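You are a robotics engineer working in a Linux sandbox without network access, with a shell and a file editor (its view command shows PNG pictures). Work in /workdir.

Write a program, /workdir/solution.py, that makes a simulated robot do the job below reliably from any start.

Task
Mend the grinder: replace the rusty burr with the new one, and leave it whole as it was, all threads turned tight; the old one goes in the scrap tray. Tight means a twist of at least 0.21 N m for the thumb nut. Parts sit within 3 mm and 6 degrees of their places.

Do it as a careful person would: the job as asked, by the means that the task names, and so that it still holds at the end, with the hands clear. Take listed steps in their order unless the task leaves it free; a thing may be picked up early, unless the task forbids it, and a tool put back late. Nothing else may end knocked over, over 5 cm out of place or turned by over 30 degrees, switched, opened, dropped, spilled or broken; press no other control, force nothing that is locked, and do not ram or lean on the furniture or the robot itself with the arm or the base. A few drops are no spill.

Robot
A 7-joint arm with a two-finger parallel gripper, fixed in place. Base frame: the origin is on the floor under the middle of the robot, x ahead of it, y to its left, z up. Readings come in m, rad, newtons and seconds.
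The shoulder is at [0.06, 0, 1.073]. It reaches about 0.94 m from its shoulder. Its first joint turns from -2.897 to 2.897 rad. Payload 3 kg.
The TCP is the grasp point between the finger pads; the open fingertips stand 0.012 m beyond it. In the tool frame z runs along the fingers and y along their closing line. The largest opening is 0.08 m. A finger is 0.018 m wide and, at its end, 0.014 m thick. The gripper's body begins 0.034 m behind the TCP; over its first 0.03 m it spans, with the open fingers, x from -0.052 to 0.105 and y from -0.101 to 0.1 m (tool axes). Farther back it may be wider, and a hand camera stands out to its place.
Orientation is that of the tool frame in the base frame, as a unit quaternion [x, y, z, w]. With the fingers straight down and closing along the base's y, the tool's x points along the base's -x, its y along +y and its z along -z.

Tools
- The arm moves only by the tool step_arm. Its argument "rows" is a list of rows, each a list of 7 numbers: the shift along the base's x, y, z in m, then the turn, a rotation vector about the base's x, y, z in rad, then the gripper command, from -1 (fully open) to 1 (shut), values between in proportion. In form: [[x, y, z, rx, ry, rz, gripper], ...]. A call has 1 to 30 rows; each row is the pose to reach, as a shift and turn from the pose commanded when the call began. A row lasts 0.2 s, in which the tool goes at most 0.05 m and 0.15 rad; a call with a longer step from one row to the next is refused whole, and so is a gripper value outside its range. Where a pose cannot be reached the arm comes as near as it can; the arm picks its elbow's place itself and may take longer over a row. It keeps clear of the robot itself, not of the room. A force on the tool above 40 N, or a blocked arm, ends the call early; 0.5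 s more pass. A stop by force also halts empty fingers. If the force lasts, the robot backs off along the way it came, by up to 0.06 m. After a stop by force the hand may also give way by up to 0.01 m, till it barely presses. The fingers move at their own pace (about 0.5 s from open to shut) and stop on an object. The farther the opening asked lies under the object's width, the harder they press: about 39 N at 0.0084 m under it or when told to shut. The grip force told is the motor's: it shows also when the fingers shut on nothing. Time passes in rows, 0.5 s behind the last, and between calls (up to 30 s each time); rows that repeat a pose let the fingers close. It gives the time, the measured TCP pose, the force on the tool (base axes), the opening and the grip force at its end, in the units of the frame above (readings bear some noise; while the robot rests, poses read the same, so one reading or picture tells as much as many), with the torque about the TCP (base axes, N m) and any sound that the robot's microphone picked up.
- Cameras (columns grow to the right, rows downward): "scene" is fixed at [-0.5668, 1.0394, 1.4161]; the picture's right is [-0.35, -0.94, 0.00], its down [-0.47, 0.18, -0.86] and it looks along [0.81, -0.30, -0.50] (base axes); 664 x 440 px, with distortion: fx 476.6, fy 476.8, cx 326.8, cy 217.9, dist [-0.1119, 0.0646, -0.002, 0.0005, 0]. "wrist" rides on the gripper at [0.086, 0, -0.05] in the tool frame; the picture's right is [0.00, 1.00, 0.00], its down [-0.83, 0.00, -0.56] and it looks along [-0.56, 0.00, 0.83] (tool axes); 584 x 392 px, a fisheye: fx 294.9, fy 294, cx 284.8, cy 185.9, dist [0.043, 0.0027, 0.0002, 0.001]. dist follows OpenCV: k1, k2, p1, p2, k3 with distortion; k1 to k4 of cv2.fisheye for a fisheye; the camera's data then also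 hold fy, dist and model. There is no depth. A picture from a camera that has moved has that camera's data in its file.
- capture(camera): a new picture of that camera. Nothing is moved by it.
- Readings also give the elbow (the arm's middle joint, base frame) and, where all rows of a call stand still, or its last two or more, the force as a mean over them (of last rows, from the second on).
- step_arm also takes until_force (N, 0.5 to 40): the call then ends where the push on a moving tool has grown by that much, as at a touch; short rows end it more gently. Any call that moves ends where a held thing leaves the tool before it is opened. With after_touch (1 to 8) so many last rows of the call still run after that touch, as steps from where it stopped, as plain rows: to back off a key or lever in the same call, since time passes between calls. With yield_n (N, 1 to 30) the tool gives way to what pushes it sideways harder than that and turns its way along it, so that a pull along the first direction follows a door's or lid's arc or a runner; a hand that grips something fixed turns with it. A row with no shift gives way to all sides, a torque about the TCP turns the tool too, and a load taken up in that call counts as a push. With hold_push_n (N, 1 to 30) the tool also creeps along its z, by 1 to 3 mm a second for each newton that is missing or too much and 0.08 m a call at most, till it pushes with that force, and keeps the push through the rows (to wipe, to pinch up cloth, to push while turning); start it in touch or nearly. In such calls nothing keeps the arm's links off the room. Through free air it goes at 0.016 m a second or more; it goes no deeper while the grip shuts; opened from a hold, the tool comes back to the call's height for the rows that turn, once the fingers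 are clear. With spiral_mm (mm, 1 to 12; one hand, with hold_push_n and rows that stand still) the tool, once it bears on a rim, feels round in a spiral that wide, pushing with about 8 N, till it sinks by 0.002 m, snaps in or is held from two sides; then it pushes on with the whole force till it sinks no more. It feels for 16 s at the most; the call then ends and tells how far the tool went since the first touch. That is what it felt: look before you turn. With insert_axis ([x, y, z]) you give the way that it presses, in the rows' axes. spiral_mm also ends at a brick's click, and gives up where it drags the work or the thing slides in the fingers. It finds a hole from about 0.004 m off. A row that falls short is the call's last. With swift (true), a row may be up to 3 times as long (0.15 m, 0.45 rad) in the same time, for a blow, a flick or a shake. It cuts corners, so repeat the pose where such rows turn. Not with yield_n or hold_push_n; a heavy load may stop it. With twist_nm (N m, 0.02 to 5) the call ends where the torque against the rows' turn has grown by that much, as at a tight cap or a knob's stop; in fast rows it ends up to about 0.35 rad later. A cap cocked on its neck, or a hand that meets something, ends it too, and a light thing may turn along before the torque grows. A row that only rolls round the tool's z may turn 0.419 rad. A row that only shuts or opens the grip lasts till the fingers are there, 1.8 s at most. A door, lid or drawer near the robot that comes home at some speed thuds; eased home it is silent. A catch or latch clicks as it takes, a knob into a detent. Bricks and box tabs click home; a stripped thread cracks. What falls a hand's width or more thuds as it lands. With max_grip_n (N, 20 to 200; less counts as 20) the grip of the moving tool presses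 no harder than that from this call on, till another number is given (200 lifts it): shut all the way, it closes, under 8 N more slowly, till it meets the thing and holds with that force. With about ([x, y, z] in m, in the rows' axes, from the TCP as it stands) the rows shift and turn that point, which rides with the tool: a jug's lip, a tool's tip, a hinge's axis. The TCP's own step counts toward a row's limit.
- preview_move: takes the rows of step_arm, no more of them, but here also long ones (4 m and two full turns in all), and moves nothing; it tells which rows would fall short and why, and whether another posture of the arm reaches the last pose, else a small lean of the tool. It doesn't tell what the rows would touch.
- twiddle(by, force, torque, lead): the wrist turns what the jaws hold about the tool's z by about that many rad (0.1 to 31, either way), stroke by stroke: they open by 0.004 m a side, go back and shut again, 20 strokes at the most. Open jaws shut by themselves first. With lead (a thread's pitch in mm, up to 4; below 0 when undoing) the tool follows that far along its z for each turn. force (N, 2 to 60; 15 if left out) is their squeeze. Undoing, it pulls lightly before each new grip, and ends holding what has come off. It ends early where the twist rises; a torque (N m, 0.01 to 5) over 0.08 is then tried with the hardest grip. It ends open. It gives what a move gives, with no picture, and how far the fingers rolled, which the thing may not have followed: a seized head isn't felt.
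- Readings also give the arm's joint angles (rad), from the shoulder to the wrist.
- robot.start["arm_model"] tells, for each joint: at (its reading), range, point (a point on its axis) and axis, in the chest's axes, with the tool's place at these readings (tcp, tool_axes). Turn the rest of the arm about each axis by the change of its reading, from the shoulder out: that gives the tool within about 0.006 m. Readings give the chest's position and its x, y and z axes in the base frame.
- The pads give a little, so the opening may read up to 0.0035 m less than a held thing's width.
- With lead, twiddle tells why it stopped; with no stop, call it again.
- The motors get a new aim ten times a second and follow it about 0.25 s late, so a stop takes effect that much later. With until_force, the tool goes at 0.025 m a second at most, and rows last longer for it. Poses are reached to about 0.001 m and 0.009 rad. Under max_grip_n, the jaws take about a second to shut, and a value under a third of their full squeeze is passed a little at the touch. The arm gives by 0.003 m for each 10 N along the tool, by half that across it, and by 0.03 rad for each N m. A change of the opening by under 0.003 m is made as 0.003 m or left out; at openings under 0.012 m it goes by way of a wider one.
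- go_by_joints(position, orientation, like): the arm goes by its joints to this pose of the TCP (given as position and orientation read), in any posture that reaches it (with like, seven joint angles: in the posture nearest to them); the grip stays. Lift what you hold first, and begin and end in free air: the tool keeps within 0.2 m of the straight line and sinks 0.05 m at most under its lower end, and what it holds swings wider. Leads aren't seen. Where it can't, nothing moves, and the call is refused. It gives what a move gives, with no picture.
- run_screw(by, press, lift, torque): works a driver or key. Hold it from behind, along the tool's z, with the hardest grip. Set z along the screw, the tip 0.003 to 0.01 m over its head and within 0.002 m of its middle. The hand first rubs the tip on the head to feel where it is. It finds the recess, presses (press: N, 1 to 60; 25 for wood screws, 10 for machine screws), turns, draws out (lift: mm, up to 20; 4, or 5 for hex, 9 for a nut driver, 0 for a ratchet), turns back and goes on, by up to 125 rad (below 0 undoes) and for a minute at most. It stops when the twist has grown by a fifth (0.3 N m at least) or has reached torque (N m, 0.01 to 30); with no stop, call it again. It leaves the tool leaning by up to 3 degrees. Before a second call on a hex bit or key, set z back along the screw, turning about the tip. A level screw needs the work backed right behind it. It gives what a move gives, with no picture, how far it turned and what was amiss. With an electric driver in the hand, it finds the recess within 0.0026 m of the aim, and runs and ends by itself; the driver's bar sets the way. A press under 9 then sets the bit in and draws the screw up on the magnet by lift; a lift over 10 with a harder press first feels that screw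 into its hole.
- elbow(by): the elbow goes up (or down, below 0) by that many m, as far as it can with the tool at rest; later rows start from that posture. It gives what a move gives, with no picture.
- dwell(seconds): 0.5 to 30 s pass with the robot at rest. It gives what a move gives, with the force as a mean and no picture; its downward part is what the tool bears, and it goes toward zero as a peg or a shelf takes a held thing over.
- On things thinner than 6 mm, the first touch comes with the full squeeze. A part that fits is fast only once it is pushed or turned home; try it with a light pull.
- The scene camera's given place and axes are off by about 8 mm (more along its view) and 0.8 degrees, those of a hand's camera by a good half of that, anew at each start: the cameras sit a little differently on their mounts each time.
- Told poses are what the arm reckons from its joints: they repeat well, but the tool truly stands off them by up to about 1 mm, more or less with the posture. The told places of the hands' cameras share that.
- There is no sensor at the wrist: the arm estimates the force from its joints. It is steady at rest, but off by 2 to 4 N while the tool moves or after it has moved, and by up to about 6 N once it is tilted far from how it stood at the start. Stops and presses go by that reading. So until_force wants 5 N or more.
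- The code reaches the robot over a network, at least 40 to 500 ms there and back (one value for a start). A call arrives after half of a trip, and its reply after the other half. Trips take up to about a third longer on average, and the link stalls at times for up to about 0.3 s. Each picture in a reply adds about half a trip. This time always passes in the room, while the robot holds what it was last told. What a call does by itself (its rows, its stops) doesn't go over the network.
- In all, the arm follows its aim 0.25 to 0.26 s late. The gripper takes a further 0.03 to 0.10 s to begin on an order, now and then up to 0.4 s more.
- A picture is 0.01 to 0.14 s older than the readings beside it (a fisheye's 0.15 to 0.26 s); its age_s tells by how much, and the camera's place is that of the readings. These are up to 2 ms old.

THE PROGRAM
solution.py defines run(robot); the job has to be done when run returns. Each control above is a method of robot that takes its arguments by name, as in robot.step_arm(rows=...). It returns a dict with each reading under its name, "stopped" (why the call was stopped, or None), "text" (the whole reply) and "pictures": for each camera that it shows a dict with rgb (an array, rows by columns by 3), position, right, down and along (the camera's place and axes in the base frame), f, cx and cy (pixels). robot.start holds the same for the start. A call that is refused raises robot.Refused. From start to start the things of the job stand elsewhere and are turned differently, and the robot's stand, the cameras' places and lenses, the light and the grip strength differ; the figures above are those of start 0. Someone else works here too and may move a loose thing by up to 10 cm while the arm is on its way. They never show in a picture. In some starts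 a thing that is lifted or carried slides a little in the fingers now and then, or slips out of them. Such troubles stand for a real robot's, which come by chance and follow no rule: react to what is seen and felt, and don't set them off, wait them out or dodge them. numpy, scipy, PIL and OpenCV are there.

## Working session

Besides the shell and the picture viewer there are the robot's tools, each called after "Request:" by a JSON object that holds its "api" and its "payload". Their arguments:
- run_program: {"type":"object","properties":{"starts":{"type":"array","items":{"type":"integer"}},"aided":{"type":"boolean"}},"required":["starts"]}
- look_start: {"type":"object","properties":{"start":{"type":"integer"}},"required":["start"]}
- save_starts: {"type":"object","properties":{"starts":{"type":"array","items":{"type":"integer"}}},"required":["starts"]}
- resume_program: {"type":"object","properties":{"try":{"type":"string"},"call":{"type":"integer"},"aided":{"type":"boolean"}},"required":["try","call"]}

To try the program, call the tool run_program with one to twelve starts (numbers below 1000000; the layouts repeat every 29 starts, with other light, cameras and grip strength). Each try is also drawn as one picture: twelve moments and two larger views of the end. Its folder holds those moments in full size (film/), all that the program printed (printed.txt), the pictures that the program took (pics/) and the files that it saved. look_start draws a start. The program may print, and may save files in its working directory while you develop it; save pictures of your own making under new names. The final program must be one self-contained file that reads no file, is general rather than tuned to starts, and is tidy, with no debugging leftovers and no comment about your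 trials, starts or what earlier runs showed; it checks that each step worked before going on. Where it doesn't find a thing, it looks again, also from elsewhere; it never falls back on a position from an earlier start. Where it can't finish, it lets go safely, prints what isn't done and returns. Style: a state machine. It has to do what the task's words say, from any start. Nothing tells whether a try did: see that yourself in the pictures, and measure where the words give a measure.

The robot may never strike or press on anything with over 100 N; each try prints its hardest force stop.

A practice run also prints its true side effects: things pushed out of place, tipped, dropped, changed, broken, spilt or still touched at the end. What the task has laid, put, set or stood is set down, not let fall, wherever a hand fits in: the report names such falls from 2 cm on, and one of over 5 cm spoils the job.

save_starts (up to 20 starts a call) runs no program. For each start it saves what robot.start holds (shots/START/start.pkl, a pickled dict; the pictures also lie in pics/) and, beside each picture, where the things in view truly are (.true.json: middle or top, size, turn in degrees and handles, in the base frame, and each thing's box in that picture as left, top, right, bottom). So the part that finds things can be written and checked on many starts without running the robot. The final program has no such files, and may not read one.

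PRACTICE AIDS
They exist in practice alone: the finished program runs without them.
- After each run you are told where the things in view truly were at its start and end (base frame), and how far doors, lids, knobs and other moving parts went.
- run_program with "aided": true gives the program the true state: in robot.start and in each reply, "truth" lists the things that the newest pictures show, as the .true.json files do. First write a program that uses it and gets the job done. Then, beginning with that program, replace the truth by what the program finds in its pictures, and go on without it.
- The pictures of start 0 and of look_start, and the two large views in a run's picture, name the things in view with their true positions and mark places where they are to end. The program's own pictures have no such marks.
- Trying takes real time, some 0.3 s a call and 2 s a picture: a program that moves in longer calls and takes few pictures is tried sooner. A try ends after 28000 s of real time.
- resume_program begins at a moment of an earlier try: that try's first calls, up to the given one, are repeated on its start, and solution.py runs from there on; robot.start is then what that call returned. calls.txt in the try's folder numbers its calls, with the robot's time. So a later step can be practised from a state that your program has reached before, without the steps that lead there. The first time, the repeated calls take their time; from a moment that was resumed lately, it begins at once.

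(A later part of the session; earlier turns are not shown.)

```bash
cd /workdir && cat src/70_job.py
```

```text
# --------------------------------------------------------------------- job

class State(Enum):
    SURVEY = auto()
    CALIBRATE = auto()
    CHOOSE = auto()
    SEARCH = auto()
    UNSCREW = auto()
    TAKE_OFF = auto()
    PICK_UP = auto()
    SET_ASIDE = auto()
    SCRAP = auto()
    FIT = auto()
    TIGHTEN = auto()
    CHECK = auto()
    STRAIGHTEN = auto()
    FINISH = auto()
    RECOVER = auto()
    GIVE_UP = auto()
    DONE = auto()


class Job(Hands):
    """The state machine.  Each state is the method of its name and gives the next state."""

    MOST_STEPS = 200
    MOST_TROUBLES = 16

    def __init__(self, robot):
        super().__init__(robot)
        self.survey_views, self.nut_top = [], None
        self.surveys = self.straightenings = self.troubles = 0
        self.surveyed = self.tight = self.checked = False

    def run(self):
        state, steps = State.SURVEY, 0
        while state is not State.DONE:
            steps += 1
            try:
                state = getattr(self, state.name.lower())()
            except Trouble as trouble:
                print(f"{state.name.lower()}: {trouble}")
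                self.troubles += 1
                self.bench.mishaps.append(self.goal)
                self.surveyed &= not isinstance(trouble, Shifted)
                state = State.RECOVER
            if state is not State.DONE and (steps > self.MOST_STEPS or self.troubles > self.MOST_TROUBLES):
                state = State.GIVE_UP

    def choose(self):
        """Decide from the state of the work what comes next."""
        bench, held = self.bench, self.arm.held
        if not self.surveyed:
            return State.SURVEY
        if self.nut_top is None:
            return State.CALIBRATE
        if held is bench.rusty:
            return State.SCRAP
        if held:
            return State.FIT if held is bench.due() and bench.ready(held, self.arm.in_hand) else State.SET_ASIDE
        if any(part.lost for part in bench.loose):
            return State.SEARCH
        if not bench.sound():
            return State.UNSCREW if bench.stack[-1] is bench.nut else State.TAKE_OFF
        if bench.due() or not bench.in_tray(bench.rusty):
            return State.PICK_UP
        if not self.tight:
            return State.TIGHTEN
        return State.FINISH if self.checked else State.CHECK

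    def sweep(self, radius, bearings):
        """Pictures from high over the table, along an arc."""
        if len(bearings) and bearing(self.arm.pose.p) > np.mean(bearings):
            bearings = bearings[::-1]
        views = []
        for angle in bearings:
            place = at_height(SHOULDER + radius * heading(angle), self.bench.level + 0.39)
            self.arm.go(Pose(place, hand_turn(angle, 0.3 if radius < 0.6 else 0.1)), stride=0.045, rest=2)
            views.append(self.arm.look())
        return views

    def survey(self):
        """Find the table, the grinder, the scrap tray and the board; each time from other places."""
        bench, shift = self.bench, (0, 12, -12)[self.surveys % 3]
        wider = 30 * min(self.surveys, 2) * (bench.tray is None)
        self.surveys += 1
        bearings = (np.arange(-20 - wider, 101 + wider, 30) + shift) * DEG
        views = self.sweep(0.55, bearings)
        top = Table(views, bench.level).top
        views += self.sweep(0.69, [a for a in bearings[1:] - 15 * DEG if read_map(top, SHOULDER + 0.69 * heading(a))])
        self.survey_views = views
        self.chart()
        yaws = range(0, 360, 10) if self.nut_top is None else np.arange(-40, 41, 8) + bench.body.yaw / DEG
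        fit, body = best_fit(
            locate([view], bench.grinder(), spun(Pose(at_height(place, bench.level)), yaws), 0.06,
                   leeway(10, 5 * (self.nut_top is None), 0, 10), keep=3)
            for place in bench.table.dark_places(views)
            for view in nearest_views(views, at_height(place, bench.level + 0.12), 3))
        if fit < 0.42:
            raise Shifted("the grinder was not found")
        bench.body, self.surveyed = body, True
        return State.CHOOSE

    def chart(self):
        """Lay the survey's pictures out and find the tray and the board in them."""
        bench, views = self.bench, self.survey_views
        bench.table = Table(views, bench.level)
        found = []
        for shape, colour, height in ((TRAY, is_red, 0.015), (BOARD, is_wood, 0.008)):
            guess = bench.table.oblong(views, colour, height)
            fit, pose = best_fit(locate([view], shape, spun(guess, (0, -4, 4, -8, 8, 90)), 0.03, leeway(10, 0, 0, 6))
                                 for view in (nearest_views(views, guess.p, 2) if guess else []))
            found.append(pose if fit > 0.4 else None)
        bench.tray, bench.board = found[0] or bench.tray, found[1] or bench.board
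        if found[0] is None:
            raise Shifted("the scrap tray was not found")

    def calibrate(self):
        """Learn the camera's true mount from views of the grinder, and the heights from a touch."""
        arm, bench = self.arm, self.bench
        angle, radius = bearing(bench.body.p), min(length((bench.body.p - SHOULDER)[:2]), 0.76)
        views = []
        for back, height, yaw, lean in ((0.03, 0.3, -1.0, 0), (0, 0.23, -1.0, 0), (0, 0.23, 0.6, 0), (0, 0.23, 2.2, 0),
                                        (0, 0.245, 2.2, 0.84), (0.06, 0.28, 2.2, 0.84)):
            place = at_height(SHOULDER + (radius - back) * heading(angle), bench.level + height)
            views.append(self.approach(within_reach(Pose(place, hand_turn(angle + yaw, lean)), 0.01), 0.0))
        _, body = calibrate(views, bench.grinder(), bench.body.at(bench.level), 10 * MM)
        bench.body = max(spun(body, (0, 90, 180, 270)), key=lambda pose: refine(
            views, CRANK, pose.raised(bench.crank.seat), leeway(1, 1, 0.5, 2), pivot=0 * UP)[0])
        fit, bench.body = calibrate(views, bench.grinder(), bench.body.at(bench.level), 10 * MM)
        if fit < 0.35:
            arm.mount.error = np.zeros(6)
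            raise Shifted("the views of the grinder do not agree")
        self.nut_top = self.feel_nut_top()
        bench.level = self.nut_top - NUT_TOP
        _, bench.body = calibrate(views, bench.grinder(), bench.body.at(bench.level), 0.0)
        self.chart()
        return State.CHOOSE

    def search(self):
        """Find a part: first round where it was last seen, then all over the table."""
        bench = self.bench
        part = next(part for part in bench.loose if part.lost)
        views = self.survey_views
        if part.pose:
            last, part.pose = part.pose.p, None
            if length((last - bench.body.p)[:2]) < 0.04:
                if self.inspect_seat(part, self.look_round(bench.body.p + UP * (part.seat + 0.02), 0.18)):
                    return State.CHOOSE
            views = self.look_round(at_height(last, bench.level), 0.32, (-1.6, 0, 1.6))
        places = bench.table.odd_places(views, [thing for thing in bench.things() if thing[0] not in (TRAY, BOARD)], 10)
        places = [at_height(place, bench.level) for place in places]
        odds = [self.likeness(part, place, views) - 0.03 * rank for rank, place in enumerate(places)]
        for index in np.argsort(odds)[::-1][:3]:
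            fit, pose = self.examine(part, places[index])
            if fit > 0.4:
                part.pose, part.lost = pose, False
                return State.CHOOSE
        raise Shifted(f"the {part.name} was not found")

    def likeness(self, part, place, views):
        """How much a place, seen from afar, looks like the part."""
        views = nearest_views(views, place + UP * 0.02, 2)
        guesses = spun(Pose(place + UP * 0.004), range(0, 360, 15) if part.keyed else (0,))
        fits = [locate([view], part.shape, guesses, 0.02 + part.shape.middle[0], leeway(10, 4, 12, 10)) for view in views]
        return np.mean([fit + 0.3 * self.looks_like(part, pose, [view]) for view, (fit, pose) in zip(views, fits) if pose] or [0])

    def reach_seat(self, part):
        """Look at the grinder and bring the open jaws round a part on its shaft."""
        bench = self.bench
        self.arm.jaws(part.gape)
        tool = bench.seat_grasp(part)
        self.follow_body(self.approach(tool.at(bench.level + SHAFT_TOP), 0.05))
        self.straddle(part, bench.seat_grasp(part))

    def draw_off(self):
        """Lift the gripped top part clear of the shaft."""
        arm, bench = self.arm, self.bench
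        part, z = bench.stack.pop(), arm.pose.p[2]
        part.proud, part.amiss = 0.0, False
        try:
            arm.lift(bench.level + SHAFT_TOP + part.hold + 0.016)
        except HeldBack:
            arm.lower(z)
            self.let_go()
            raise
        self.follow_body(arm.look())

    def unscrew(self):
        """Undo the thumb nut by half turns, and try after each whether it is free."""
        arm, nut = self.arm, self.bench.nut
        self.tight = self.checked = False
        self.reach_seat(nut)
        for stroke in range(16):
            arm.roll(-np.pi if stroke else -np.pi / 2)
            self.clamp(nut, arm.pose * usual_hold(nut), nut.width)
            arm.roll(np.pi, 0.25, PITCH / 2)
            if arm.tug():
                self.draw_off()
                return State.CHOOSE
            arm.release(nut.width + 0.011)
            nut.proud = min(nut.proud + PITCH / 2, THREAD_LENGTH)
        raise Trouble("the thumb nut does not come off")

    def take_off(self):
        """Grip the top part, level it so that it does not bind, and lift it off."""
        arm, bench = self.arm, self.bench
        part = bench.stack[-1]
        self.reach_seat(part)
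        self.clamp(part, bench.loosely_seated(part), part.width)
        if part.sag:
            arm.aim(bench.seat(part).raised(MM) * arm.in_hand.inv())
        self.draw_off()
        return State.CHOOSE

    def pick_up(self):
        arm, bench = self.arm, self.bench
        part = bench.due() if bench.in_tray(bench.rusty) else bench.rusty
        before, grip = part.pose, bench.best_grip(part)
        if grip is None:
            part.lost = True
            raise Shifted(f"there is no room to grip the {part.name}")
        arm.jaws(grip.gape)
        if not self.follow_part(part, self.approach(grip.tool, 0.055)):
            raise Trouble(f"the {part.name} is not where it was")
        part.lost = True
        self.straddle(part, part.pose * before.inv() * grip.tool)
        self.clamp(part, part.pose, grip.width)
        bench.loose.remove(part)
        part.lost = False
        return State.CHOOSE

    def set_aside(self):
        arm, bench = self.arm, self.bench
        self.follow_hold(arm.look())
        self.set_down(bench.parking(arm.held, arm.in_hand, self.gape, arm.pose.p)[1])
        return State.CHOOSE

    def scrap(self):
        """Set the rusty burr down in the tray."""
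        arm, bench = self.arm, self.bench
        view = self.approach(bench.tray_placing(arm.held, arm.in_hand, self.gape), 0.04)
        self.follow_hold(view)
        self.follow_tray(view)
        self.set_down(bench.tray_placing(arm.held, arm.in_hand, self.gape))
        return State.CHOOSE

    def fit(self):
        """Thread the held part on the shaft, feeling for the way where it catches."""
        arm, bench, part = self.arm, self.bench, self.arm.held
        clear = bench.level + SHAFT_TOP + part.hold + GRIP_POINT[2]
        view = self.approach(bench.seating(part, arm.in_hand).at(clear), 0.022)
        self.follow_hold(view)
        self.follow_body(view)
        if not bench.ready(part, arm.in_hand):
            return State.SET_ASIDE
        tool = bench.seating(part, arm.in_hand)
        arm.aim(tool.at(clear + 0.008))
        for _ in range(5):
            short = arm.lower(tool.p[2] - 6 * MM, 0.002 if part.hold < 0.02 else 0.004) - 6 * MM
            if short < 2.2 * MM:
                break
            arm.feel_for_hole()
        if short < -5 * MM:
            raise Shifted(f"the {part.name} did not meet its seat")
        if short > 4 * MM:
            print(f"fit: the {part.name} does not go home; it is gripped anew")
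            bench.stack.append(part)
            self.draw_off()
            return State.SET_ASIDE
        self.let_go()
        arm.lift(bench.level + SHAFT_TOP + 0.045)
        self.inspect_seat(part, [arm.look()] + self.look_round(bench.seat(part).p + UP * 0.02, 0.17, (0.0,)))
        return State.CHOOSE

    def tighten(self):
        """Run the nut down, and turn it on until the measured twist is well over what is asked."""
        arm, nut = self.arm, self.bench.nut
        self.reach_seat(nut)
        start_yaw, turns = hand_angles(arm.pose)[2] + 0.65 * np.pi, 0.0
        while turns < THREAD_LENGTH / PITCH + 3:
            twist = self.nut_twist() if self.nut_stroke(start_yaw) else 0.0
            turned = max((start_yaw - hand_angles(arm.pose)[2]) / (2 * np.pi), 0.15)
            turns, nut.proud = turns + turned, max(nut.proud - turned * PITCH, 0.0)
            if twist > 1.3 * TIGHT:
                print(f"the thumb nut is tight at {twist:.2f} N m")
                self.tight, nut.proud = True, 0.0
                arm.lift(self.nut_top + 0.04)
                return State.CHOOSE
        nut.amiss = True
        raise Trouble("the thumb nut does not come tight")

    def check(self):
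        """See that the crank is in line, feel that the nut is as low as it was, and look into the scrap tray."""
        bench = self.bench
        if abs(self.crank_skew()) > min(3 + self.straightenings, 5.5) * DEG:
            return State.STRAIGHTEN
        proud = self.feel_nut_top() - self.nut_top
        if abs(proud) > 1.3 * MM:
            (bench.crank if abs(proud) < 3 * MM else bench.burr).amiss = True
            raise Trouble(f"the thumb nut stands {proud / MM:.1f} mm higher than it did")
        view, = self.look_round(bench.rusty.pose(BURR.middle), 0.2, (0.0,))
        self.follow_tray(view)
        self.follow_part(bench.rusty, view)
        self.checked = True
        return State.CHOOSE

    def straighten(self):
        """Ease the nut, and bring the crank in line by closing the jaws loosely round its knob."""
        arm, bench = self.arm, self.bench
        self.tight = False
        self.straightenings += 1
        self.reach_seat(bench.nut)
        self.pinch(bench.nut, bench.nut.width)
        arm.roll(100 * DEG, 0.15)
        arm.jaws(KNOB_GAPE)
        arm.lift(self.nut_top + 0.04)
        before, tool = bench.body, bench.knob_grasp()
        self.follow_body(self.approach(tool, 0.045))
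        self.straddle(bench.crank, bench.body * before.inv() * tool)
        for width in (KNOB_WIDTH + 0.012, KNOB_WIDTH + 2 * MM, KNOB_GAPE):
            arm.jaws(width)
        arm.lift(self.nut_top + 0.04)
        return State.CHOOSE

    def retire(self):
        angle, z = bearing(self.arm.pose.p), self.bench.level + 0.3
        self.arm.lift(z)
        self.arm.go(Pose(at_height(SHOULDER + 0.45 * heading(angle), z + 0.08), hand_turn(angle)))

    def finish(self):
        self.retire()
        print("the grinder is mended, and the rusty burr is in the scrap tray")
        return State.DONE

    def recover(self):
        """Let go of what is fast or has slipped, and raise the hand clear of the work."""
        arm, bench = self.arm, self.bench
        if arm.held in (None, *bench.stack) or arm.jaws_empty():
            self.let_go()
        try:
            arm.lift(bench.level + SHAFT_TOP + 0.065)
        except HeldBack:
            self.let_go()
            raise
        if arm.awry():
            self.regain_posture()
        return State.CHOOSE

    def put_down(self):
        """Get rid of a held part gently: on a free spot or, failing that, right under the hand."""
        arm = self.arm
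        try:
            if arm.held:
                self.set_aside()
        finally:
            if arm.held:
                arm.lower(self.bench.level)
                self.let_go()

    def give_up(self):
        bench = self.bench
        for step in (self.recover, self.put_down, self.retire):
            try:
                step()
            except Trouble as trouble:
                print(f"give up: {trouble}")
        left = [f"fit the {part.name}" for part in bench.order if part not in bench.stack or not bench.sound()]
        left += [] if bench.in_tray(bench.rusty) else ["put the rusty burr in the scrap tray"]
        print("not done:", ", ".join(left + ["check the assembly" if self.tight else "tighten the thumb nut"]))
        return State.DONE


def run(robot):
    Job(robot).run()
```

```bash
cd /workdir && cat src/60_skills.py
```

```text
# ------------------------------------------------------------------ skills

def resting_turns(part):
    """The ways a part may rest: (standing or leaning, fallen over)."""
    about = np.arange(24) * 15 * DEG

    def tipped(angle, axis=(0, 1, 0), every=1):
        return [spin(yaw) * Rot.from_rotvec(np.multiply(axis, angle * DEG)) for yaw in about[::every]]

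    if part.shape is CRANK:
        return [turn * spin(more * DEG) for turn in tipped(0) for more in (0, 5, 10)], \
            tipped(88, (1, 0, 0)) + tipped(-88, (1, 0, 0)) + tipped(165)
    if part.shape is HOPPER:
        return tipped(0)[:12], tipped(68) + tipped(180, every=24)
    return tipped(0, every=24) + tipped(22, every=3), tipped(90) + tipped(180, every=24)


class Hands:
    """Moves and looks that several steps of the job share."""

    def __init__(self, robot):
        self.arm, self.bench = Arm(robot), Bench()
        self.goal, self.gape, self.idle_twists = self.arm.pose, 0.0, []

    def regain_posture(self):
        """High over the table, take the posture that the planning counts on."""
        arm = self.arm
        arm.lift(self.bench.level + 0.36)
        arm.compose(within_reach(Pose(arm.pose.p, hand_turn(bearing(arm.pose.p) + WRIST_MIDDLE)), 0.02))

    def travel(self, goal):
        """Go up, across as low as the things in the way allow, and down."""
        arm, bench = self.arm, self.bench
        if goal is None:
            raise Shifted("there is no room for the hand")
        self.goal = goal
        floor = 0.03 if arm.held else 0.08 if length((goal.p - arm.pose.p)[:2]) < 0.1 else 0.2
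        skin, low = np.vstack([pose(shape.skin) for shape, pose in arm.riders(Pose())]), bench.level + 0.17
        arm.go(*bench.overpass(arm.pose, goal, skin, floor), careful_below=low)
        if arm.awry():
            self.regain_posture()
            arm.go(*bench.overpass(arm.pose, goal, skin, 0.2))
        arm.go(goal, rest=2, careful_below=low)

    def approach(self, tool, height):
        self.travel(tool and backed_off(tool, height))
        return self.arm.look()

    def look_round(self, point, distance, turns=(-0.8, 0.8)):
        """Pictures of a place from the side that faces away from the grinder."""
        inward = (self.bench.body.p - point)[:2]
        yaw = azimuth(inward) if 0.03 < length(inward) < 0.2 else bearing(point) + WRIST_MIDDLE
        self.arm.jaws(0.08)
        tools = [self.bench.vantage(point, yaw + turn, distance) for turn in turns]
        tools.sort(key=lambda tool: abs(hand_angles(tool)[2] - hand_angles(self.arm.pose)[2]))
        return [self.approach(tool, 0.0) for tool in tools]

    def follow_body(self, view):
        """Bring the grinder's pose up to date."""
        bench = self.bench
        fit, pose = locate([view], bench.grinder(), [bench.body], 12 * MM, leeway(3, 0, 0, 0.5))
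        turned = locate([view], bench.grinder(), spun(bench.body, (-3, 3)), 12 * MM, leeway(3, 0, 0, 2))
        fit, pose = best_fit([(fit + 0.05, pose), turned])
        if fit < 0.35:
            raise Shifted("the grinder is not where it was")
        bench.body = pose

    def follow_tray(self, view):
        fit, pose = locate([view], TRAY, spun(self.bench.tray, (0, -4, 4)), 0.015, leeway(5, 0, 0, 4))
        if fit < 0.25:
            raise Shifted("the scrap tray is not where it was")
        self.bench.tray = pose

    def follow_part(self, part, view):
        """Bring a loose part's pose up to date; gives whether it is still there."""
        guesses = spun(part.pose, (0, -4, 4) if part.keyed else (0,))
        fit, pose = locate([view], part.shape, guesses, 12 * MM, leeway(2, 0.3, 0.5, 4), self.bench.things(part))
        part.lost = fit < 0.36 or not self.looks_like(part, pose, [view])
        if not part.lost:
            part.pose = pose
        return not part.lost

    def follow_hold(self, view):
        """See whether the held part has slid in the fingers."""
        arm = self.arm
        view.hand, riding = view.hand[:1], view.hand
        slides = [Pose(-UP * drop * MM) * arm.pose * Pose(r=Rot.from_rotvec([0, tip * DEG, 0])) * arm.in_hand
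                  for drop, tip in ((0, 0), (4, 0), (8, 0), (2, 7), (2, -7))]
        slack = [1.0 * MM, 0.6 * MM, 1.5 * MM, 0.3 * DEG, 3 * DEG, 0.5 * DEG]
        fits = [refine([view], arm.held.shape, pose, slack, pivot=pose.local(arm.pose.p), reaches=(7, 4, 2.5, 1.5, 1.5))
                for pose in slides]
        fit, pose = best_fit([(fits[0][0] + 0.06, fits[0][1])] + fits[1:])
        if fit > 0.35:
            arm.in_hand = arm.pose.inv() * pose
        view.hand = riding

    def looks_like(self, part, pose, views):
        """Whether the colours at that pose are the part's."""
        for view in views:
            inside = view.cover([(part.shape, pose)]) & ~view.cover(view.hand)
            alike = inside.any() and self.bench.table.shows(view, part.colour)[inside].mean() > 0.35
            if alike and part.bored and pose.tilt < FALLEN and length((pose.p - self.bench.body.p)[:2]) > 0.015:
                mouth = view.project(pose([[2 * part.shape.middle]]))
                alike = sample(view.colour, mouth)[0, 0, 2] < self.bench.table.colour[2] - 0.5
            if alike:
                return True
        return False

    def examine(self, part, place):
        """Look closely for a part at a place; gives (agreement, pose)."""
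        bench, size = self.bench, length(np.ptp(part.shape.skin, axis=0))
        views = self.look_round(place + UP * 0.015, 0.15 + 0.7 * size)
        nearby = bench.relief(bench.things())[length((GRID - place)[..., :2]) < 0.02]
        levels = np.unique(np.round(np.percentile(nearby, [10, 80]), 3))
        fits = []
        for turns, doubt in zip(resting_turns(part), (0.0, 0.04)):
            guesses = [Pose(at_height(place - turn.apply(part.shape.middle), level - turn.apply(part.shape.skin)[:, 2].min()), turn)
                       for turn in turns for level in levels]
            for _, guess in search(views, part.shape, guesses, 0.4 * size, bench.things(), keep=6):
                fit, pose = refine(views, part.shape, guess, leeway(5, 5, 12, 12), bench.things(), reaches=(6, 4, 3, 2, 1.5, 1.5))
                if self.looks_like(part, pose, views):
                    fits.append((fit - doubt, pose))
        fit, pose = best_fit(fits)
        if pose is None:
            return fit, pose
        if pose.tilt < 15 * DEG:
            upright_fit, upright = refine(views, part.shape, bench.standing(part, pose), leeway(4, 0, 0, 5), bench.things())
            if upright_fit > fit - 0.1 or (pose.tilt < 7 * DEG and abs(upright.p[2] - pose.p[2]) < 3.5 * MM):
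                pose = upright
        return np.mean([refine([view], part.shape, pose, leeway(1, 1, 0, 0), bench.things())[0] for view in views]), pose

    def inspect_seat(self, part, views):
        """Look for a lost part on the shaft.  If it is there, it joins the stack; gives whether it is."""
        bench, part.proud = self.bench, 0.0
        seat, others = bench.seat(part), [(bench.grinder(), bench.body)]
        guesses = [bench.loosely_seated(part).raised(by) for by in np.arange(0, SHAFT_TOP - part.seat + MM, 2.5 * MM)]
        fit, pose = locate(views, part.shape, guesses, 3 * MM, leeway(1.5, 3, 3, 6), others, keep=3)
        if fit < 0.3 or not self.looks_like(part, pose, views):
            return False
        part.proud = max(pose.p[2] - seat.p[2], 0.0)
        part.amiss = part.proud > part.play
        if not part.amiss and part is not bench.nut:
            part.proud = 0.0
        part.lost = False
        bench.loose.remove(part)
        bench.stack.append(part)
        return True

    def straddle(self, part, tool):
        """Bring the open jaws down round a part."""
        arm = self.arm
        arm.aim(backed_off(tool, max(arm.pose.p[2] - tool.p[2] - 0.02, 0.025)))
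        if arm.lower(tool.p[2], 0.005, way_out(tool)) > 3 * MM:
            raise Trouble(f"the fingers met something on their way to the {part.name}")

    def pinch(self, part, width):
        """Shut the jaws on a part, and see that they stop at its width."""
        arm, before = self.arm, self.arm.opening
        arm.jaws(width - SQUEEZE)
        if arm.jaws_empty() or abs(arm.opening - width) > 3.5 * MM:
            arm.jaws(before)
            raise Trouble(f"the jaws did not close on the {part.name}")

    def clamp(self, part, pose, width):
        """Take hold of a part that is at that pose."""
        arm, self.gape = self.arm, round(self.arm.opening, 3)
        self.pinch(part, width)
        held = arm.pose.inv() * pose
        if not part.keyed and abs(held.axis[1]) < 0.5:
            held = held * Pose(r=spin(azimuth(held.m[1]) - np.pi / 2))
            held.p[1] = 0.0
        arm.held, arm.in_hand = part, held

    def let_go(self):
        """Open the jaws.  A loose part that they held counts as lost until it is seen."""
        arm, part = self.arm, self.arm.held
        if part and part not in self.bench.stack:
            part.pose, part.lost = arm.pose * arm.in_hand, True
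            self.bench.loose.append(part)
        if part or not arm.jaws_empty():
            arm.release(self.gape if part else arm.opening + 0.012)

    def set_down(self, tool):
        """Lower the held part until it rests, let go and see that it stays."""
        arm, bench, part = self.arm, self.bench, self.arm.held
        self.travel(tool and tool.raised(0.018))
        if arm.lower(tool.p[2] - 0.008, 0.003) > 0.018:
            bench.spoilt_spots.append((part.shape, tool * arm.in_hand))
            raise Shifted(f"something is in the way of the {part.name}")
        pose = tool * arm.in_hand
        self.let_go()
        part.pose = bench.standing(part, pose)
        arm.lift(tool.p[2] + 0.055, way_out(tool))
        self.follow_part(part, arm.look())

    def feel_nut_top(self):
        """Touch the thumb nut with the shut fingers; gives the height of its top."""
        arm, tool = self.arm, self.bench.seat_grasp(self.bench.nut)
        self.travel(tool.raised(0.04))
        arm.jaws(0.0)
        if arm.lower(tool.p[2] + 0.004, 0.002) < 2 * MM:
            raise Shifted("the fingers did not meet the thumb nut")
        top = arm.pose.p[2] - FINGERTIP
        arm.lift(top + 0.04)
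        arm.jaws(self.bench.nut.gape)
        return top

    def nut_stroke(self, start_yaw):
        """Roll the open jaws back and turn the nut on by half a turn; gives whether it seemed to resist."""
        arm, nut = self.arm, self.bench.nut
        arm.jaws(nut.width + 0.011)
        arm.roll(start_yaw - hand_angles(arm.pose)[2], rise=self.bench.seat_grasp(nut).p[2] - arm.pose.p[2])
        self.idle_twists.append(arm.twist)
        self.pinch(nut, nut.width)
        return bool(arm.roll(-np.pi, 0.11, -PITCH / 2, twist_nm=1.2 * TIGHT))

    def nut_twist(self):
        """Turn the nut on in brisk steps (slow ones drag the crank along) and let go; gives the twist that it took."""
        arm, twists = self.arm, [0.0]
        while len(twists) < 8 and np.mean(twists[-2:]) < 1.6 * TIGHT:
            arm.roll(-9 * DEG)
            twists.append(arm.twist - np.mean(self.idle_twists))
        loaded = arm.twist
        arm.jaws(self.bench.nut.gape)
        return min(np.mean(twists[-2:]), loaded - arm.twist)

    def crank_skew(self):
        """How far the crank is turned against the body."""
        bench, crank = self.bench, self.bench.crank
        views = self.look_round(bench.seat(crank)([0.02, 0, 0]), 0.17)
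        upper = [(part.shape, bench.seat(part)) for part in bench.stack[2:]]
        fit, body = locate(views, BODY, spun(bench.body, (0, -3, 3)), 12 * MM, leeway(3, 0, 0, 3), upper)
        if fit < 0.25:
            raise Shifted("the grinder is not where it was")
        bench.body = body
        _, pose = best_fit(refine(views, CRANK, guess, leeway(0.5, 0.5, 0.5, 3), bench.things(crank), pivot=0 * UP)
                           for guess in spun(bench.seat(crank), (-7, -3.5, 0, 3.5)))
        return wrap(pose.yaw - body.yaw)
```

```bash
cd /workdir && cat src/50_bench.py
```

```text
# ------------------------------------------------------------- the workplace

@dataclass
class Handle:
    """Where the jaws can take a part, in its own frame."""

    point: np.ndarray
    across: np.ndarray
    width: float


@dataclass
class Grip:
    """A tool pose at a part, the part's width between the jaws and the opening with which they pass it."""

    tool: Pose
    width: float
    gape: float


def round_handles(width, heights, x=0):
    """All round an upright cylinder; sizes in mm."""
    return [Handle(np.array([x, 0, z]) * MM, heading(turn * DEG), width * MM) for z in heights for turn in range(0, 180, 15)]


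def end_handles(height):
    return [Handle(UP * height / 2 * MM, UP, height * MM)]


def wall_handles(radius, z, flare):
    """All along a thin, round wall that flares out by an angle."""
    return [Handle((radius * out + z * UP) * MM, np.cos(flare) * out - np.sin(flare) * UP, 4 * MM)
            for out in map(heading, np.arange(24) * 15 * DEG)]


@dataclass(eq=False)
class Part:
    """A part of the grinder, how it is handled and where it is."""

    name: str
    shape: Shape
    colour: Callable
    seat: float                 # its foot's height over the grinder's
    hold: float                 # the grip's height over its foot
    width: float                # between the jaws
    gape: float                 # the opening with which the jaws pass it
    handles: list               # where else it can be gripped
    lean: float = 0.0           # the lean that keeps the hand clear of the shaft
    play: float = 3 * MM        # how far above its seat it may stand before the nut is run down
    sag: float = 0.0            # how it tilts in its seat while the nut is loose
    keyed: bool = False         # whether its direction matters
    bored: bool = False         # whether it shows a dark bore when it stands
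    pose: Pose = None           # where it was last seen off the grinder
    lost: bool = False
    proud: float = 0.0          # how far it stands above its seat
    amiss: bool = False         # it is on the shaft, but has to be fitted anew


class Bench:
    """Where the things are, and the planning that follows from it."""

    def __init__(self):
        low = dict(seat=0.084, hold=0.022, lean=48 * DEG, bored=True)
        burr = dict(width=0.029, gape=0.05, handles=round_handles(29, (10, 17)) + end_handles(30), **low)
        self.rusty = Part("rusty burr", BURR, is_rust, **burr)
        self.burr = Part("new burr", BURR, is_steel, lost=True, **burr)
        self.ring = Part("ring burr", RING, is_steel, width=0.049, gape=0.07,
                         handles=round_handles(49, (12, 20)) + end_handles(32), **low)
        self.hopper = Part("hopper", HOPPER, is_brass, seat=0.108, hold=0.045, width=0.022, gape=0.036, keyed=True,
                           handles=wall_handles(44, 39, 30 * DEG) + wall_handles(27.5, 3, 0) + round_handles(58, (4,)))
        self.crank = Part("crank", CRANK, is_dark, seat=0.156, hold=0.012, width=0.022, gape=0.044, keyed=True,
                          handles=round_handles(25, (25,), x=84), play=5.5 * MM, sag=6 * DEG)
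        self.nut = Part("thumb nut", NUT, is_brass, seat=0.169, hold=0.012, width=0.027, gape=0.046,
                        handles=round_handles(27, (5, 10, 15)) + end_handles(18), play=THREAD_LENGTH + 3 * MM)
        self.order = [self.burr, self.ring, self.hopper, self.crank, self.nut]
        self.stack = [self.rusty] + self.order[1:]
        self.loose = [self.burr]
        self.level, self.spoilt_spots, self.mishaps = TABLE_HEIGHT, [], []
        self.table = self.body = self.tray = self.board = None

    def sound(self):
        """Whether all that is on the shaft may stay there."""
        return all(part is due and not part.amiss for part, due in zip(self.stack, self.order))

    def due(self):
        """The part that is to be fitted next, if any."""
        return self.order[len(self.stack)] if self.sound() and len(self.stack) < len(self.order) else None

    def seat(self, part):
        return self.body.raised(part.seat + part.proud)

    def loosely_seated(self, part):
        return self.seat(part).changed(np.array([0, 0, 0, 0, part.sag, 0]), np.array([part.width / 2, 0, 0]))

    def grinder(self):
        """The outline of the body with the parts that show on it."""
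        shape = BODY
        for part in self.stack[2:] or self.stack:
            shape = shape.joined(part.shape, part.seat + part.proud)
        return shape

    def things(self, skip=None):
        """All that is known to stand on the table, as (shape, pose) pairs."""
        things = [(BODY, self.body), (TRAY, self.tray), (BOARD, self.board)]
        things += [(part.shape, self.seat(part)) for part in self.stack if self.body and part is not skip]
        things += [(part.shape, part.pose) for part in self.loose if not part.lost and part is not skip]
        return [(shape, pose) for shape, pose in things if pose]

    def relief(self, things):
        """A map of these things' heights.  Clutter that is none of the known things counts as tall."""
        chart = heights(things, self.level)
        known = grown(heights(self.things(), self.level) > self.level + MM, 12)
        chart[self.table.clutter & ~known] = self.level + 0.27
        return chart

    def reliefs(self, things):
        """The map of heights with ever wider margins round the things."""
        chart = self.relief(things)
        return [chart] + [grown(chart, cells) for cells in (1, 2, 4)]

    def effort(self, tool):
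        """The strain of a tool pose; it is higher where something went wrong before."""
        return strain(tool) + sum(1.5 for pose in self.mishaps if length((pose.p - tool.p)[:2]) < 0.04
                                  and (pose.r.inv() * tool.r).magnitude() < 0.4)

    def cost(self, tool, opening, reliefs):
        effort, poses = self.effort(tool), [tool, backed_off(tool, 0.05)] if abs(tool.m[2, 1]) > 0.1 else [tool]
        return effort + max(crowding(pose, opening, reliefs) for pose in poses) if effort < np.inf else effort

    def standing(self, part, pose):
        """The pose of a part that stands upright on whatever is under that pose."""
        return Pose(at_height(pose.p, read_map(heights(self.things(part), self.level), pose.p)), spin(pose.yaw))

    def in_tray(self, part):
        if part not in self.loose or part.lost:
            return False
        return bool((np.abs(self.tray.local(part.pose(part.shape.middle))) < [0.055, 0.04, 0.03]).all())

    def seat_grasp(self, part):
        """The tool pose that holds a part in its seat."""
        yaws = self.body.yaw + np.array([0, np.pi]) if part.keyed else bearing(self.body.p) + np.arange(24) * 15 * DEG
        tools = [gripping(self.seat(part).p + UP * part.hold, yaw, part.lean) for yaw in yaws]
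        if not part.lean:
            return min(tools, key=wrist_twist)
        reliefs = self.reliefs([])
        return min(tools, key=lambda tool: self.effort(tool) + min(crowding(tool, part.gape, reliefs), 9))

    def seating(self, part, in_hand):
        """The tool pose that puts a part, as it lies in the fingers, in its seat."""
        yaw = self.body.yaw if part.keyed else (self.seat_grasp(part) * in_hand).yaw
        foot = Pose(self.seat(part).p + UP * THREAD_LENGTH * (part is self.nut), spin(yaw))
        ways = spun(foot, (0, 180) if part is self.hopper else (0,))
        return min((way * in_hand.inv() for way in ways), key=wrist_twist)

    def ready(self, part, in_hand):
        """Whether a part that is held so can be brought to its seat."""
        return (in_hand.axis @ usual_hold(part).axis > np.cos(5 * DEG) and length(in_hand(UP * part.hold) - GRIP_POINT) < 5 * MM
                and strain(self.seating(part, in_hand)) < np.inf)

    def knob_grasp(self):
        """The tool pose with the jaws on both sides of the place where the crank's knob belongs."""
        reliefs, knob = self.reliefs([]), self.seat(self.crank)(KNOB)
        tools = [(abs(lean), gripping(knob, self.body.yaw + turn, lean)) for turn in (0, np.pi) for lean in (0, -0.4, 0.4)]
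        return cheapest((extra + self.cost(tool, KNOB_GAPE, reliefs), tool) for extra, tool in tools)[1]

    def usual_grip(self, part, pose, reliefs):
        """The best grip that takes a part from that pose ready for its seat, as (cost, grip)."""
        tools = [way * usual_hold(part).inv() for way in spun(pose, (0, 180) if part.keyed else range(0, 360, 15))]
        return cheapest((self.cost(tool, part.gape, reliefs) + 3 * abs(tool.m[2, 1]), Grip(tool, part.width, part.gape))
                        for tool in tools
                        if -tool.axis[2] > FLATTEST and (not part.keyed or self.ready(part, tool.inv() * pose)))

    def best_grip(self, part):
        """The best grip for a loose part: ready for its seat, or else good for standing it up in the open."""
        reliefs = self.reliefs(self.things(part))
        best = self.usual_grip(part, part.pose, reliefs)
        for grip in other_grips(part) if best[0] > REGRIP_COST else ():
            cost = REGRIP_COST + 1 + grip.tool.axis[2] + self.cost(grip.tool, grip.gape, reliefs)
            if cost < best[0] and passes(grip, part):
                in_hand = grip.tool.inv() * part.pose
                tilt = (Pose(r=resting_turn(part, in_hand, grip.gape)) * in_hand).tilt
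                best = cheapest([best, (cost + 6 * tilt, grip)])
        return best[1]

    def free_spots(self, part):
        """Level places that are in nobody's way."""
        chart = self.relief(self.things(part))
        flat = (grown(chart, 4) + grown(-chart, 4) < MM) & (chart < self.level + 0.01) & shrunk(self.table.top, 9)
        flat &= shrunk(grown(self.table.bare, 2), 3) | (chart > self.level + 0.006)
        grips = [self.usual_grip(other, other.pose, self.reliefs(self.things(other)))[1]
                 for other in self.loose if not other.lost and other is not self.rusty]
        later = [(grip.tool, grip.gape) for grip in grips if grip]
        if self.rusty in self.stack:
            later.append((self.tray_placing(self.rusty, usual_hold(self.rusty), self.rusty.gape), self.rusty.gape))
        taken = heights([(TRAY, self.tray), *self.spoilt_spots], self.level) > self.level + MM
        for tool, gape in later:
            if tool:
                skin = tool(hand_shape(gape).skin)
                taken |= filled_hull(cells_of(skin[skin[:, 2] < max(self.level + 0.07, tool.p[2])]))
        return flat & ~grown(taken, 4)

    def tray_placing(self, part, in_hand, gape):
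        reliefs, ways = self.reliefs(self.things(part)), placings(part, in_hand, gape)
        spots = [self.tray([x, y, TRAY_FLOOR]) for x in (0, -0.015, 0.015) for y in (0, -0.008, 0.008)]
        tools = [(extra + 20 * length(spot - spots[0]), way.moved(spot)) for spot in spots for extra, way in ways]
        return cheapest((extra + self.cost(tool, gape, reliefs), tool) for extra, tool in tools)[1]

    def parking(self, part, in_hand, gape, near):
        """The best tool pose to set the held part down where it can be picked up again, as (cost, pose)."""
        reliefs, free, ready = self.reliefs(self.things(part)), self.free_spots(part), self.ready(part, in_hand)
        spots = GRID[::4, ::4][shrunk(free, 3)[::4, ::4]]
        spots[:, 2] = read_map(reliefs[0], spots)
        detours = 8 * length((spots - near)[:, :2]) + 1.0 * ~read_map(shrunk(self.table.top, 20), spots)
        best, ways = (np.inf, None), placings(part, in_hand, gape)
        for detour, spot in sorted(zip(detours, spots), key=lambda pair: pair[0])[:400]:
            if detour + 0.3 > best[0]:
                break
            tools = [(detour + extra, way.moved(spot)) for extra, way in ways]
            cost, tool = cheapest((extra + self.cost(tool, gape, reliefs), tool) for extra, tool in tools
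                                  if read_map(free, (tool * in_hand)(part.shape.corners)).all()
                                  and extra + strain(tool) < best[0])
            if cost < best[0] and not ready:
                cost += self.usual_grip(part, Pose(spot, spin((tool * in_hand).yaw)), reliefs)[0]
            best = cheapest([best, (cost, tool)])
        return best

    def vantage(self, point, yaw, distance):
        """A free tool pose from which the camera looks at the point, as nearly as may be with that yaw."""
        chart = grown(self.relief(self.things()), 5) + 0.02
        options = []
        for turn in np.arange(-3, 3.1, 0.3):
            for back in np.arange(0, 0.25, 0.04):
                tool = Pose(point, hand_turn(yaw + turn)) * Pose(-LENS - (distance + back) * SIGHT)
                if strain(tool) < 1.5:
                    options.append((abs(turn) + 5 * back, tool))
        for _, tool in sorted(options, key=lambda pair: pair[0]):
            if crowding(tool, 0.08, [chart]) == 0:
                return tool
        raise Trouble("a place cannot be looked at")

    def overpass(self, start, goal, skin, floor):
        """The lowest way to over the goal that keeps the forearm, and these points of the tool, clear of all things."""
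        chart = np.maximum(grown(self.relief(self.things()), 5), self.level + floor) + 0.014
        way = [start] + [within_reach(tool) for tool in way_between(start, goal, 0.036)]
        need = [tool.p[2] + max(intrusion(chart, tool(skin)), intrusion(chart, forearm_skin(tool)) + 0.02) for tool in way]
        need = np.maximum(ndimage.maximum_filter1d(need, 3), min(start.p[2], goal.p[2]))
        need = np.minimum(np.maximum.accumulate(need), np.maximum.accumulate(need[::-1])[::-1])
        return [within_reach(tool.at(z)) for tool, z in zip(way, need)]


def cheapest(options):
    """The (cost, thing) pair of the least cost; the thing is None if none is feasible."""
    return min([(np.inf, None), *options], key=lambda pair: pair[0])


def heights(things, level):
    chart = np.full((CELLS, CELLS), level, np.float32)
    clouds = [pose(cloud) for shape, pose in things for cloud in shape.solids]
    for cloud in sorted(clouds, key=lambda points: points[:, 2].max()):
        cv2.fillConvexPoly(chart, cv2.convexHull(cells_of(cloud)), max(cloud[:, 2].max(), level))
    return chart


def intrusion(chart, points):
    """How far the deepest of the points lies under a map of heights."""
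    return (read_map(chart, points) - points[:, 2]).max()


def forearm_skin(tool):
    return Posture(tool).forearm(FOREARM.skin)


def hand_margins(points):
    """The room that these points of the hand need under them, as a column."""
    return np.where(points[:, 2:] < -0.03, 6 * MM, 0.0)


def crowding(tool, opening, reliefs):
    """A cost for each margin that the hand or the forearm intrudes on; infinite where they would touch."""
    skin = hand_shape(opening).skin
    hand = tool(skin) - UP * hand_margins(skin)
    headroom = -intrusion(reliefs[-1], forearm_skin(tool))
    if headroom < 0.012:
        return np.inf
    return (50 * max(0.05 - headroom, 0)
            + sum(cost for cost, chart in zip((np.inf, 3.0, 1.0, 0.7), reliefs) if intrusion(chart, hand) > 0))


def gripping(point, yaw, lean):
    """The tool pose that grips at a point."""
    return Pose(point, hand_turn(yaw, lean)) * Pose(-GRIP_POINT)


def usual_hold(part):
    """The part's pose in the tool frame when it is held ready for its seat."""
    return gripping(UP * part.hold, 0.0, part.lean).inv()


def other_grips(part):
    """Grips at the handles of a loose part, with the fingertips clear of what it lies on."""
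    floor = part.pose(part.shape.corners)[:, 2].min()
    for handle in part.handles:
        line, gape = part.pose.r.apply(handle.across), handle.width + 0.018
        tips = hand_shape(gape).corners[hand_shape(gape).corners[:, 2] > 0]
        for across in (line, -line):
            frame = Rot.from_euler("ZX", [azimuth(across) - np.pi / 2, np.arctan2(across[2], length(across[:2]))])
            for lean in np.array([-26, -14, 0, 20, 38, 52]) * DEG:
                tool = Pose(part.pose(handle.point), frame) * gripping(0 * UP, 0.0, lean)
                rise = floor + 3 * MM - tool(tips)[:, 2].min()
                if -tool.axis[2] > FLATTEST and rise < 5 * MM:
                    yield Grip(backed_off(tool, max(rise, 0.0)), handle.width, gape)


def passes(grip, part):
    """Whether the open jaws come to that grip without touching the part."""
    skin, hand = part.pose(part.shape.skin), hand_shape(grip.gape)
    return not any(hand.contains(backed_off(grip.tool, height).local(skin), 2 * MM).any() for height in np.arange(0, 0.05, 0.012))


def resting_turn(part, in_hand, gape):
    """The tool's orientation, but for its yaw, that sets a held part down as upright as the hand allows."""
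    slopes = np.tan(np.arange(-56, 57, 4) * DEG)
    ups = np.vstack([in_hand.axis, np.stack(np.meshgrid(slopes, slopes, -1.0), -1).reshape(-1, 3)])
    ups /= length(ups)[:, None]
    hand = hand_shape(gape).corners
    room = (hand @ ups.T - hand_margins(hand)).min(0) - (in_hand(part.shape.corners) @ ups.T).min(0)
    up = ups[np.argmax(ups @ in_hand.axis + np.minimum(room / MM - 1, 0) - 9 * (-ups[:, 2] < FLATTEST))]
    return FINGERS_DOWN * bend_to(up, -UP)


def placings(part, in_hand, gape):
    """(cost, tool pose) pairs that rest the held part on the origin; at a cost, the hand stays steeper."""
    swing, ways = (FINGERS_DOWN.inv() * resting_turn(part, in_hand, gape)).as_rotvec(), []
    for cost, share in [(0.0, 1.0), (1.0, 0.7)] if length(swing) > 35 * DEG else [(0.0, 1.0)]:
        turn = FINGERS_DOWN * Rot.from_rotvec(share * swing)
        held = Pose(r=turn) * in_hand
        foot = at_height(held(UP * part.hold), held(part.shape.corners)[:, 2].min())
        ways += [(cost, Pose(r=spin(yaw)) * Pose(-foot, turn)) for yaw in np.arange(16) * np.pi / 8]
    return ways
```

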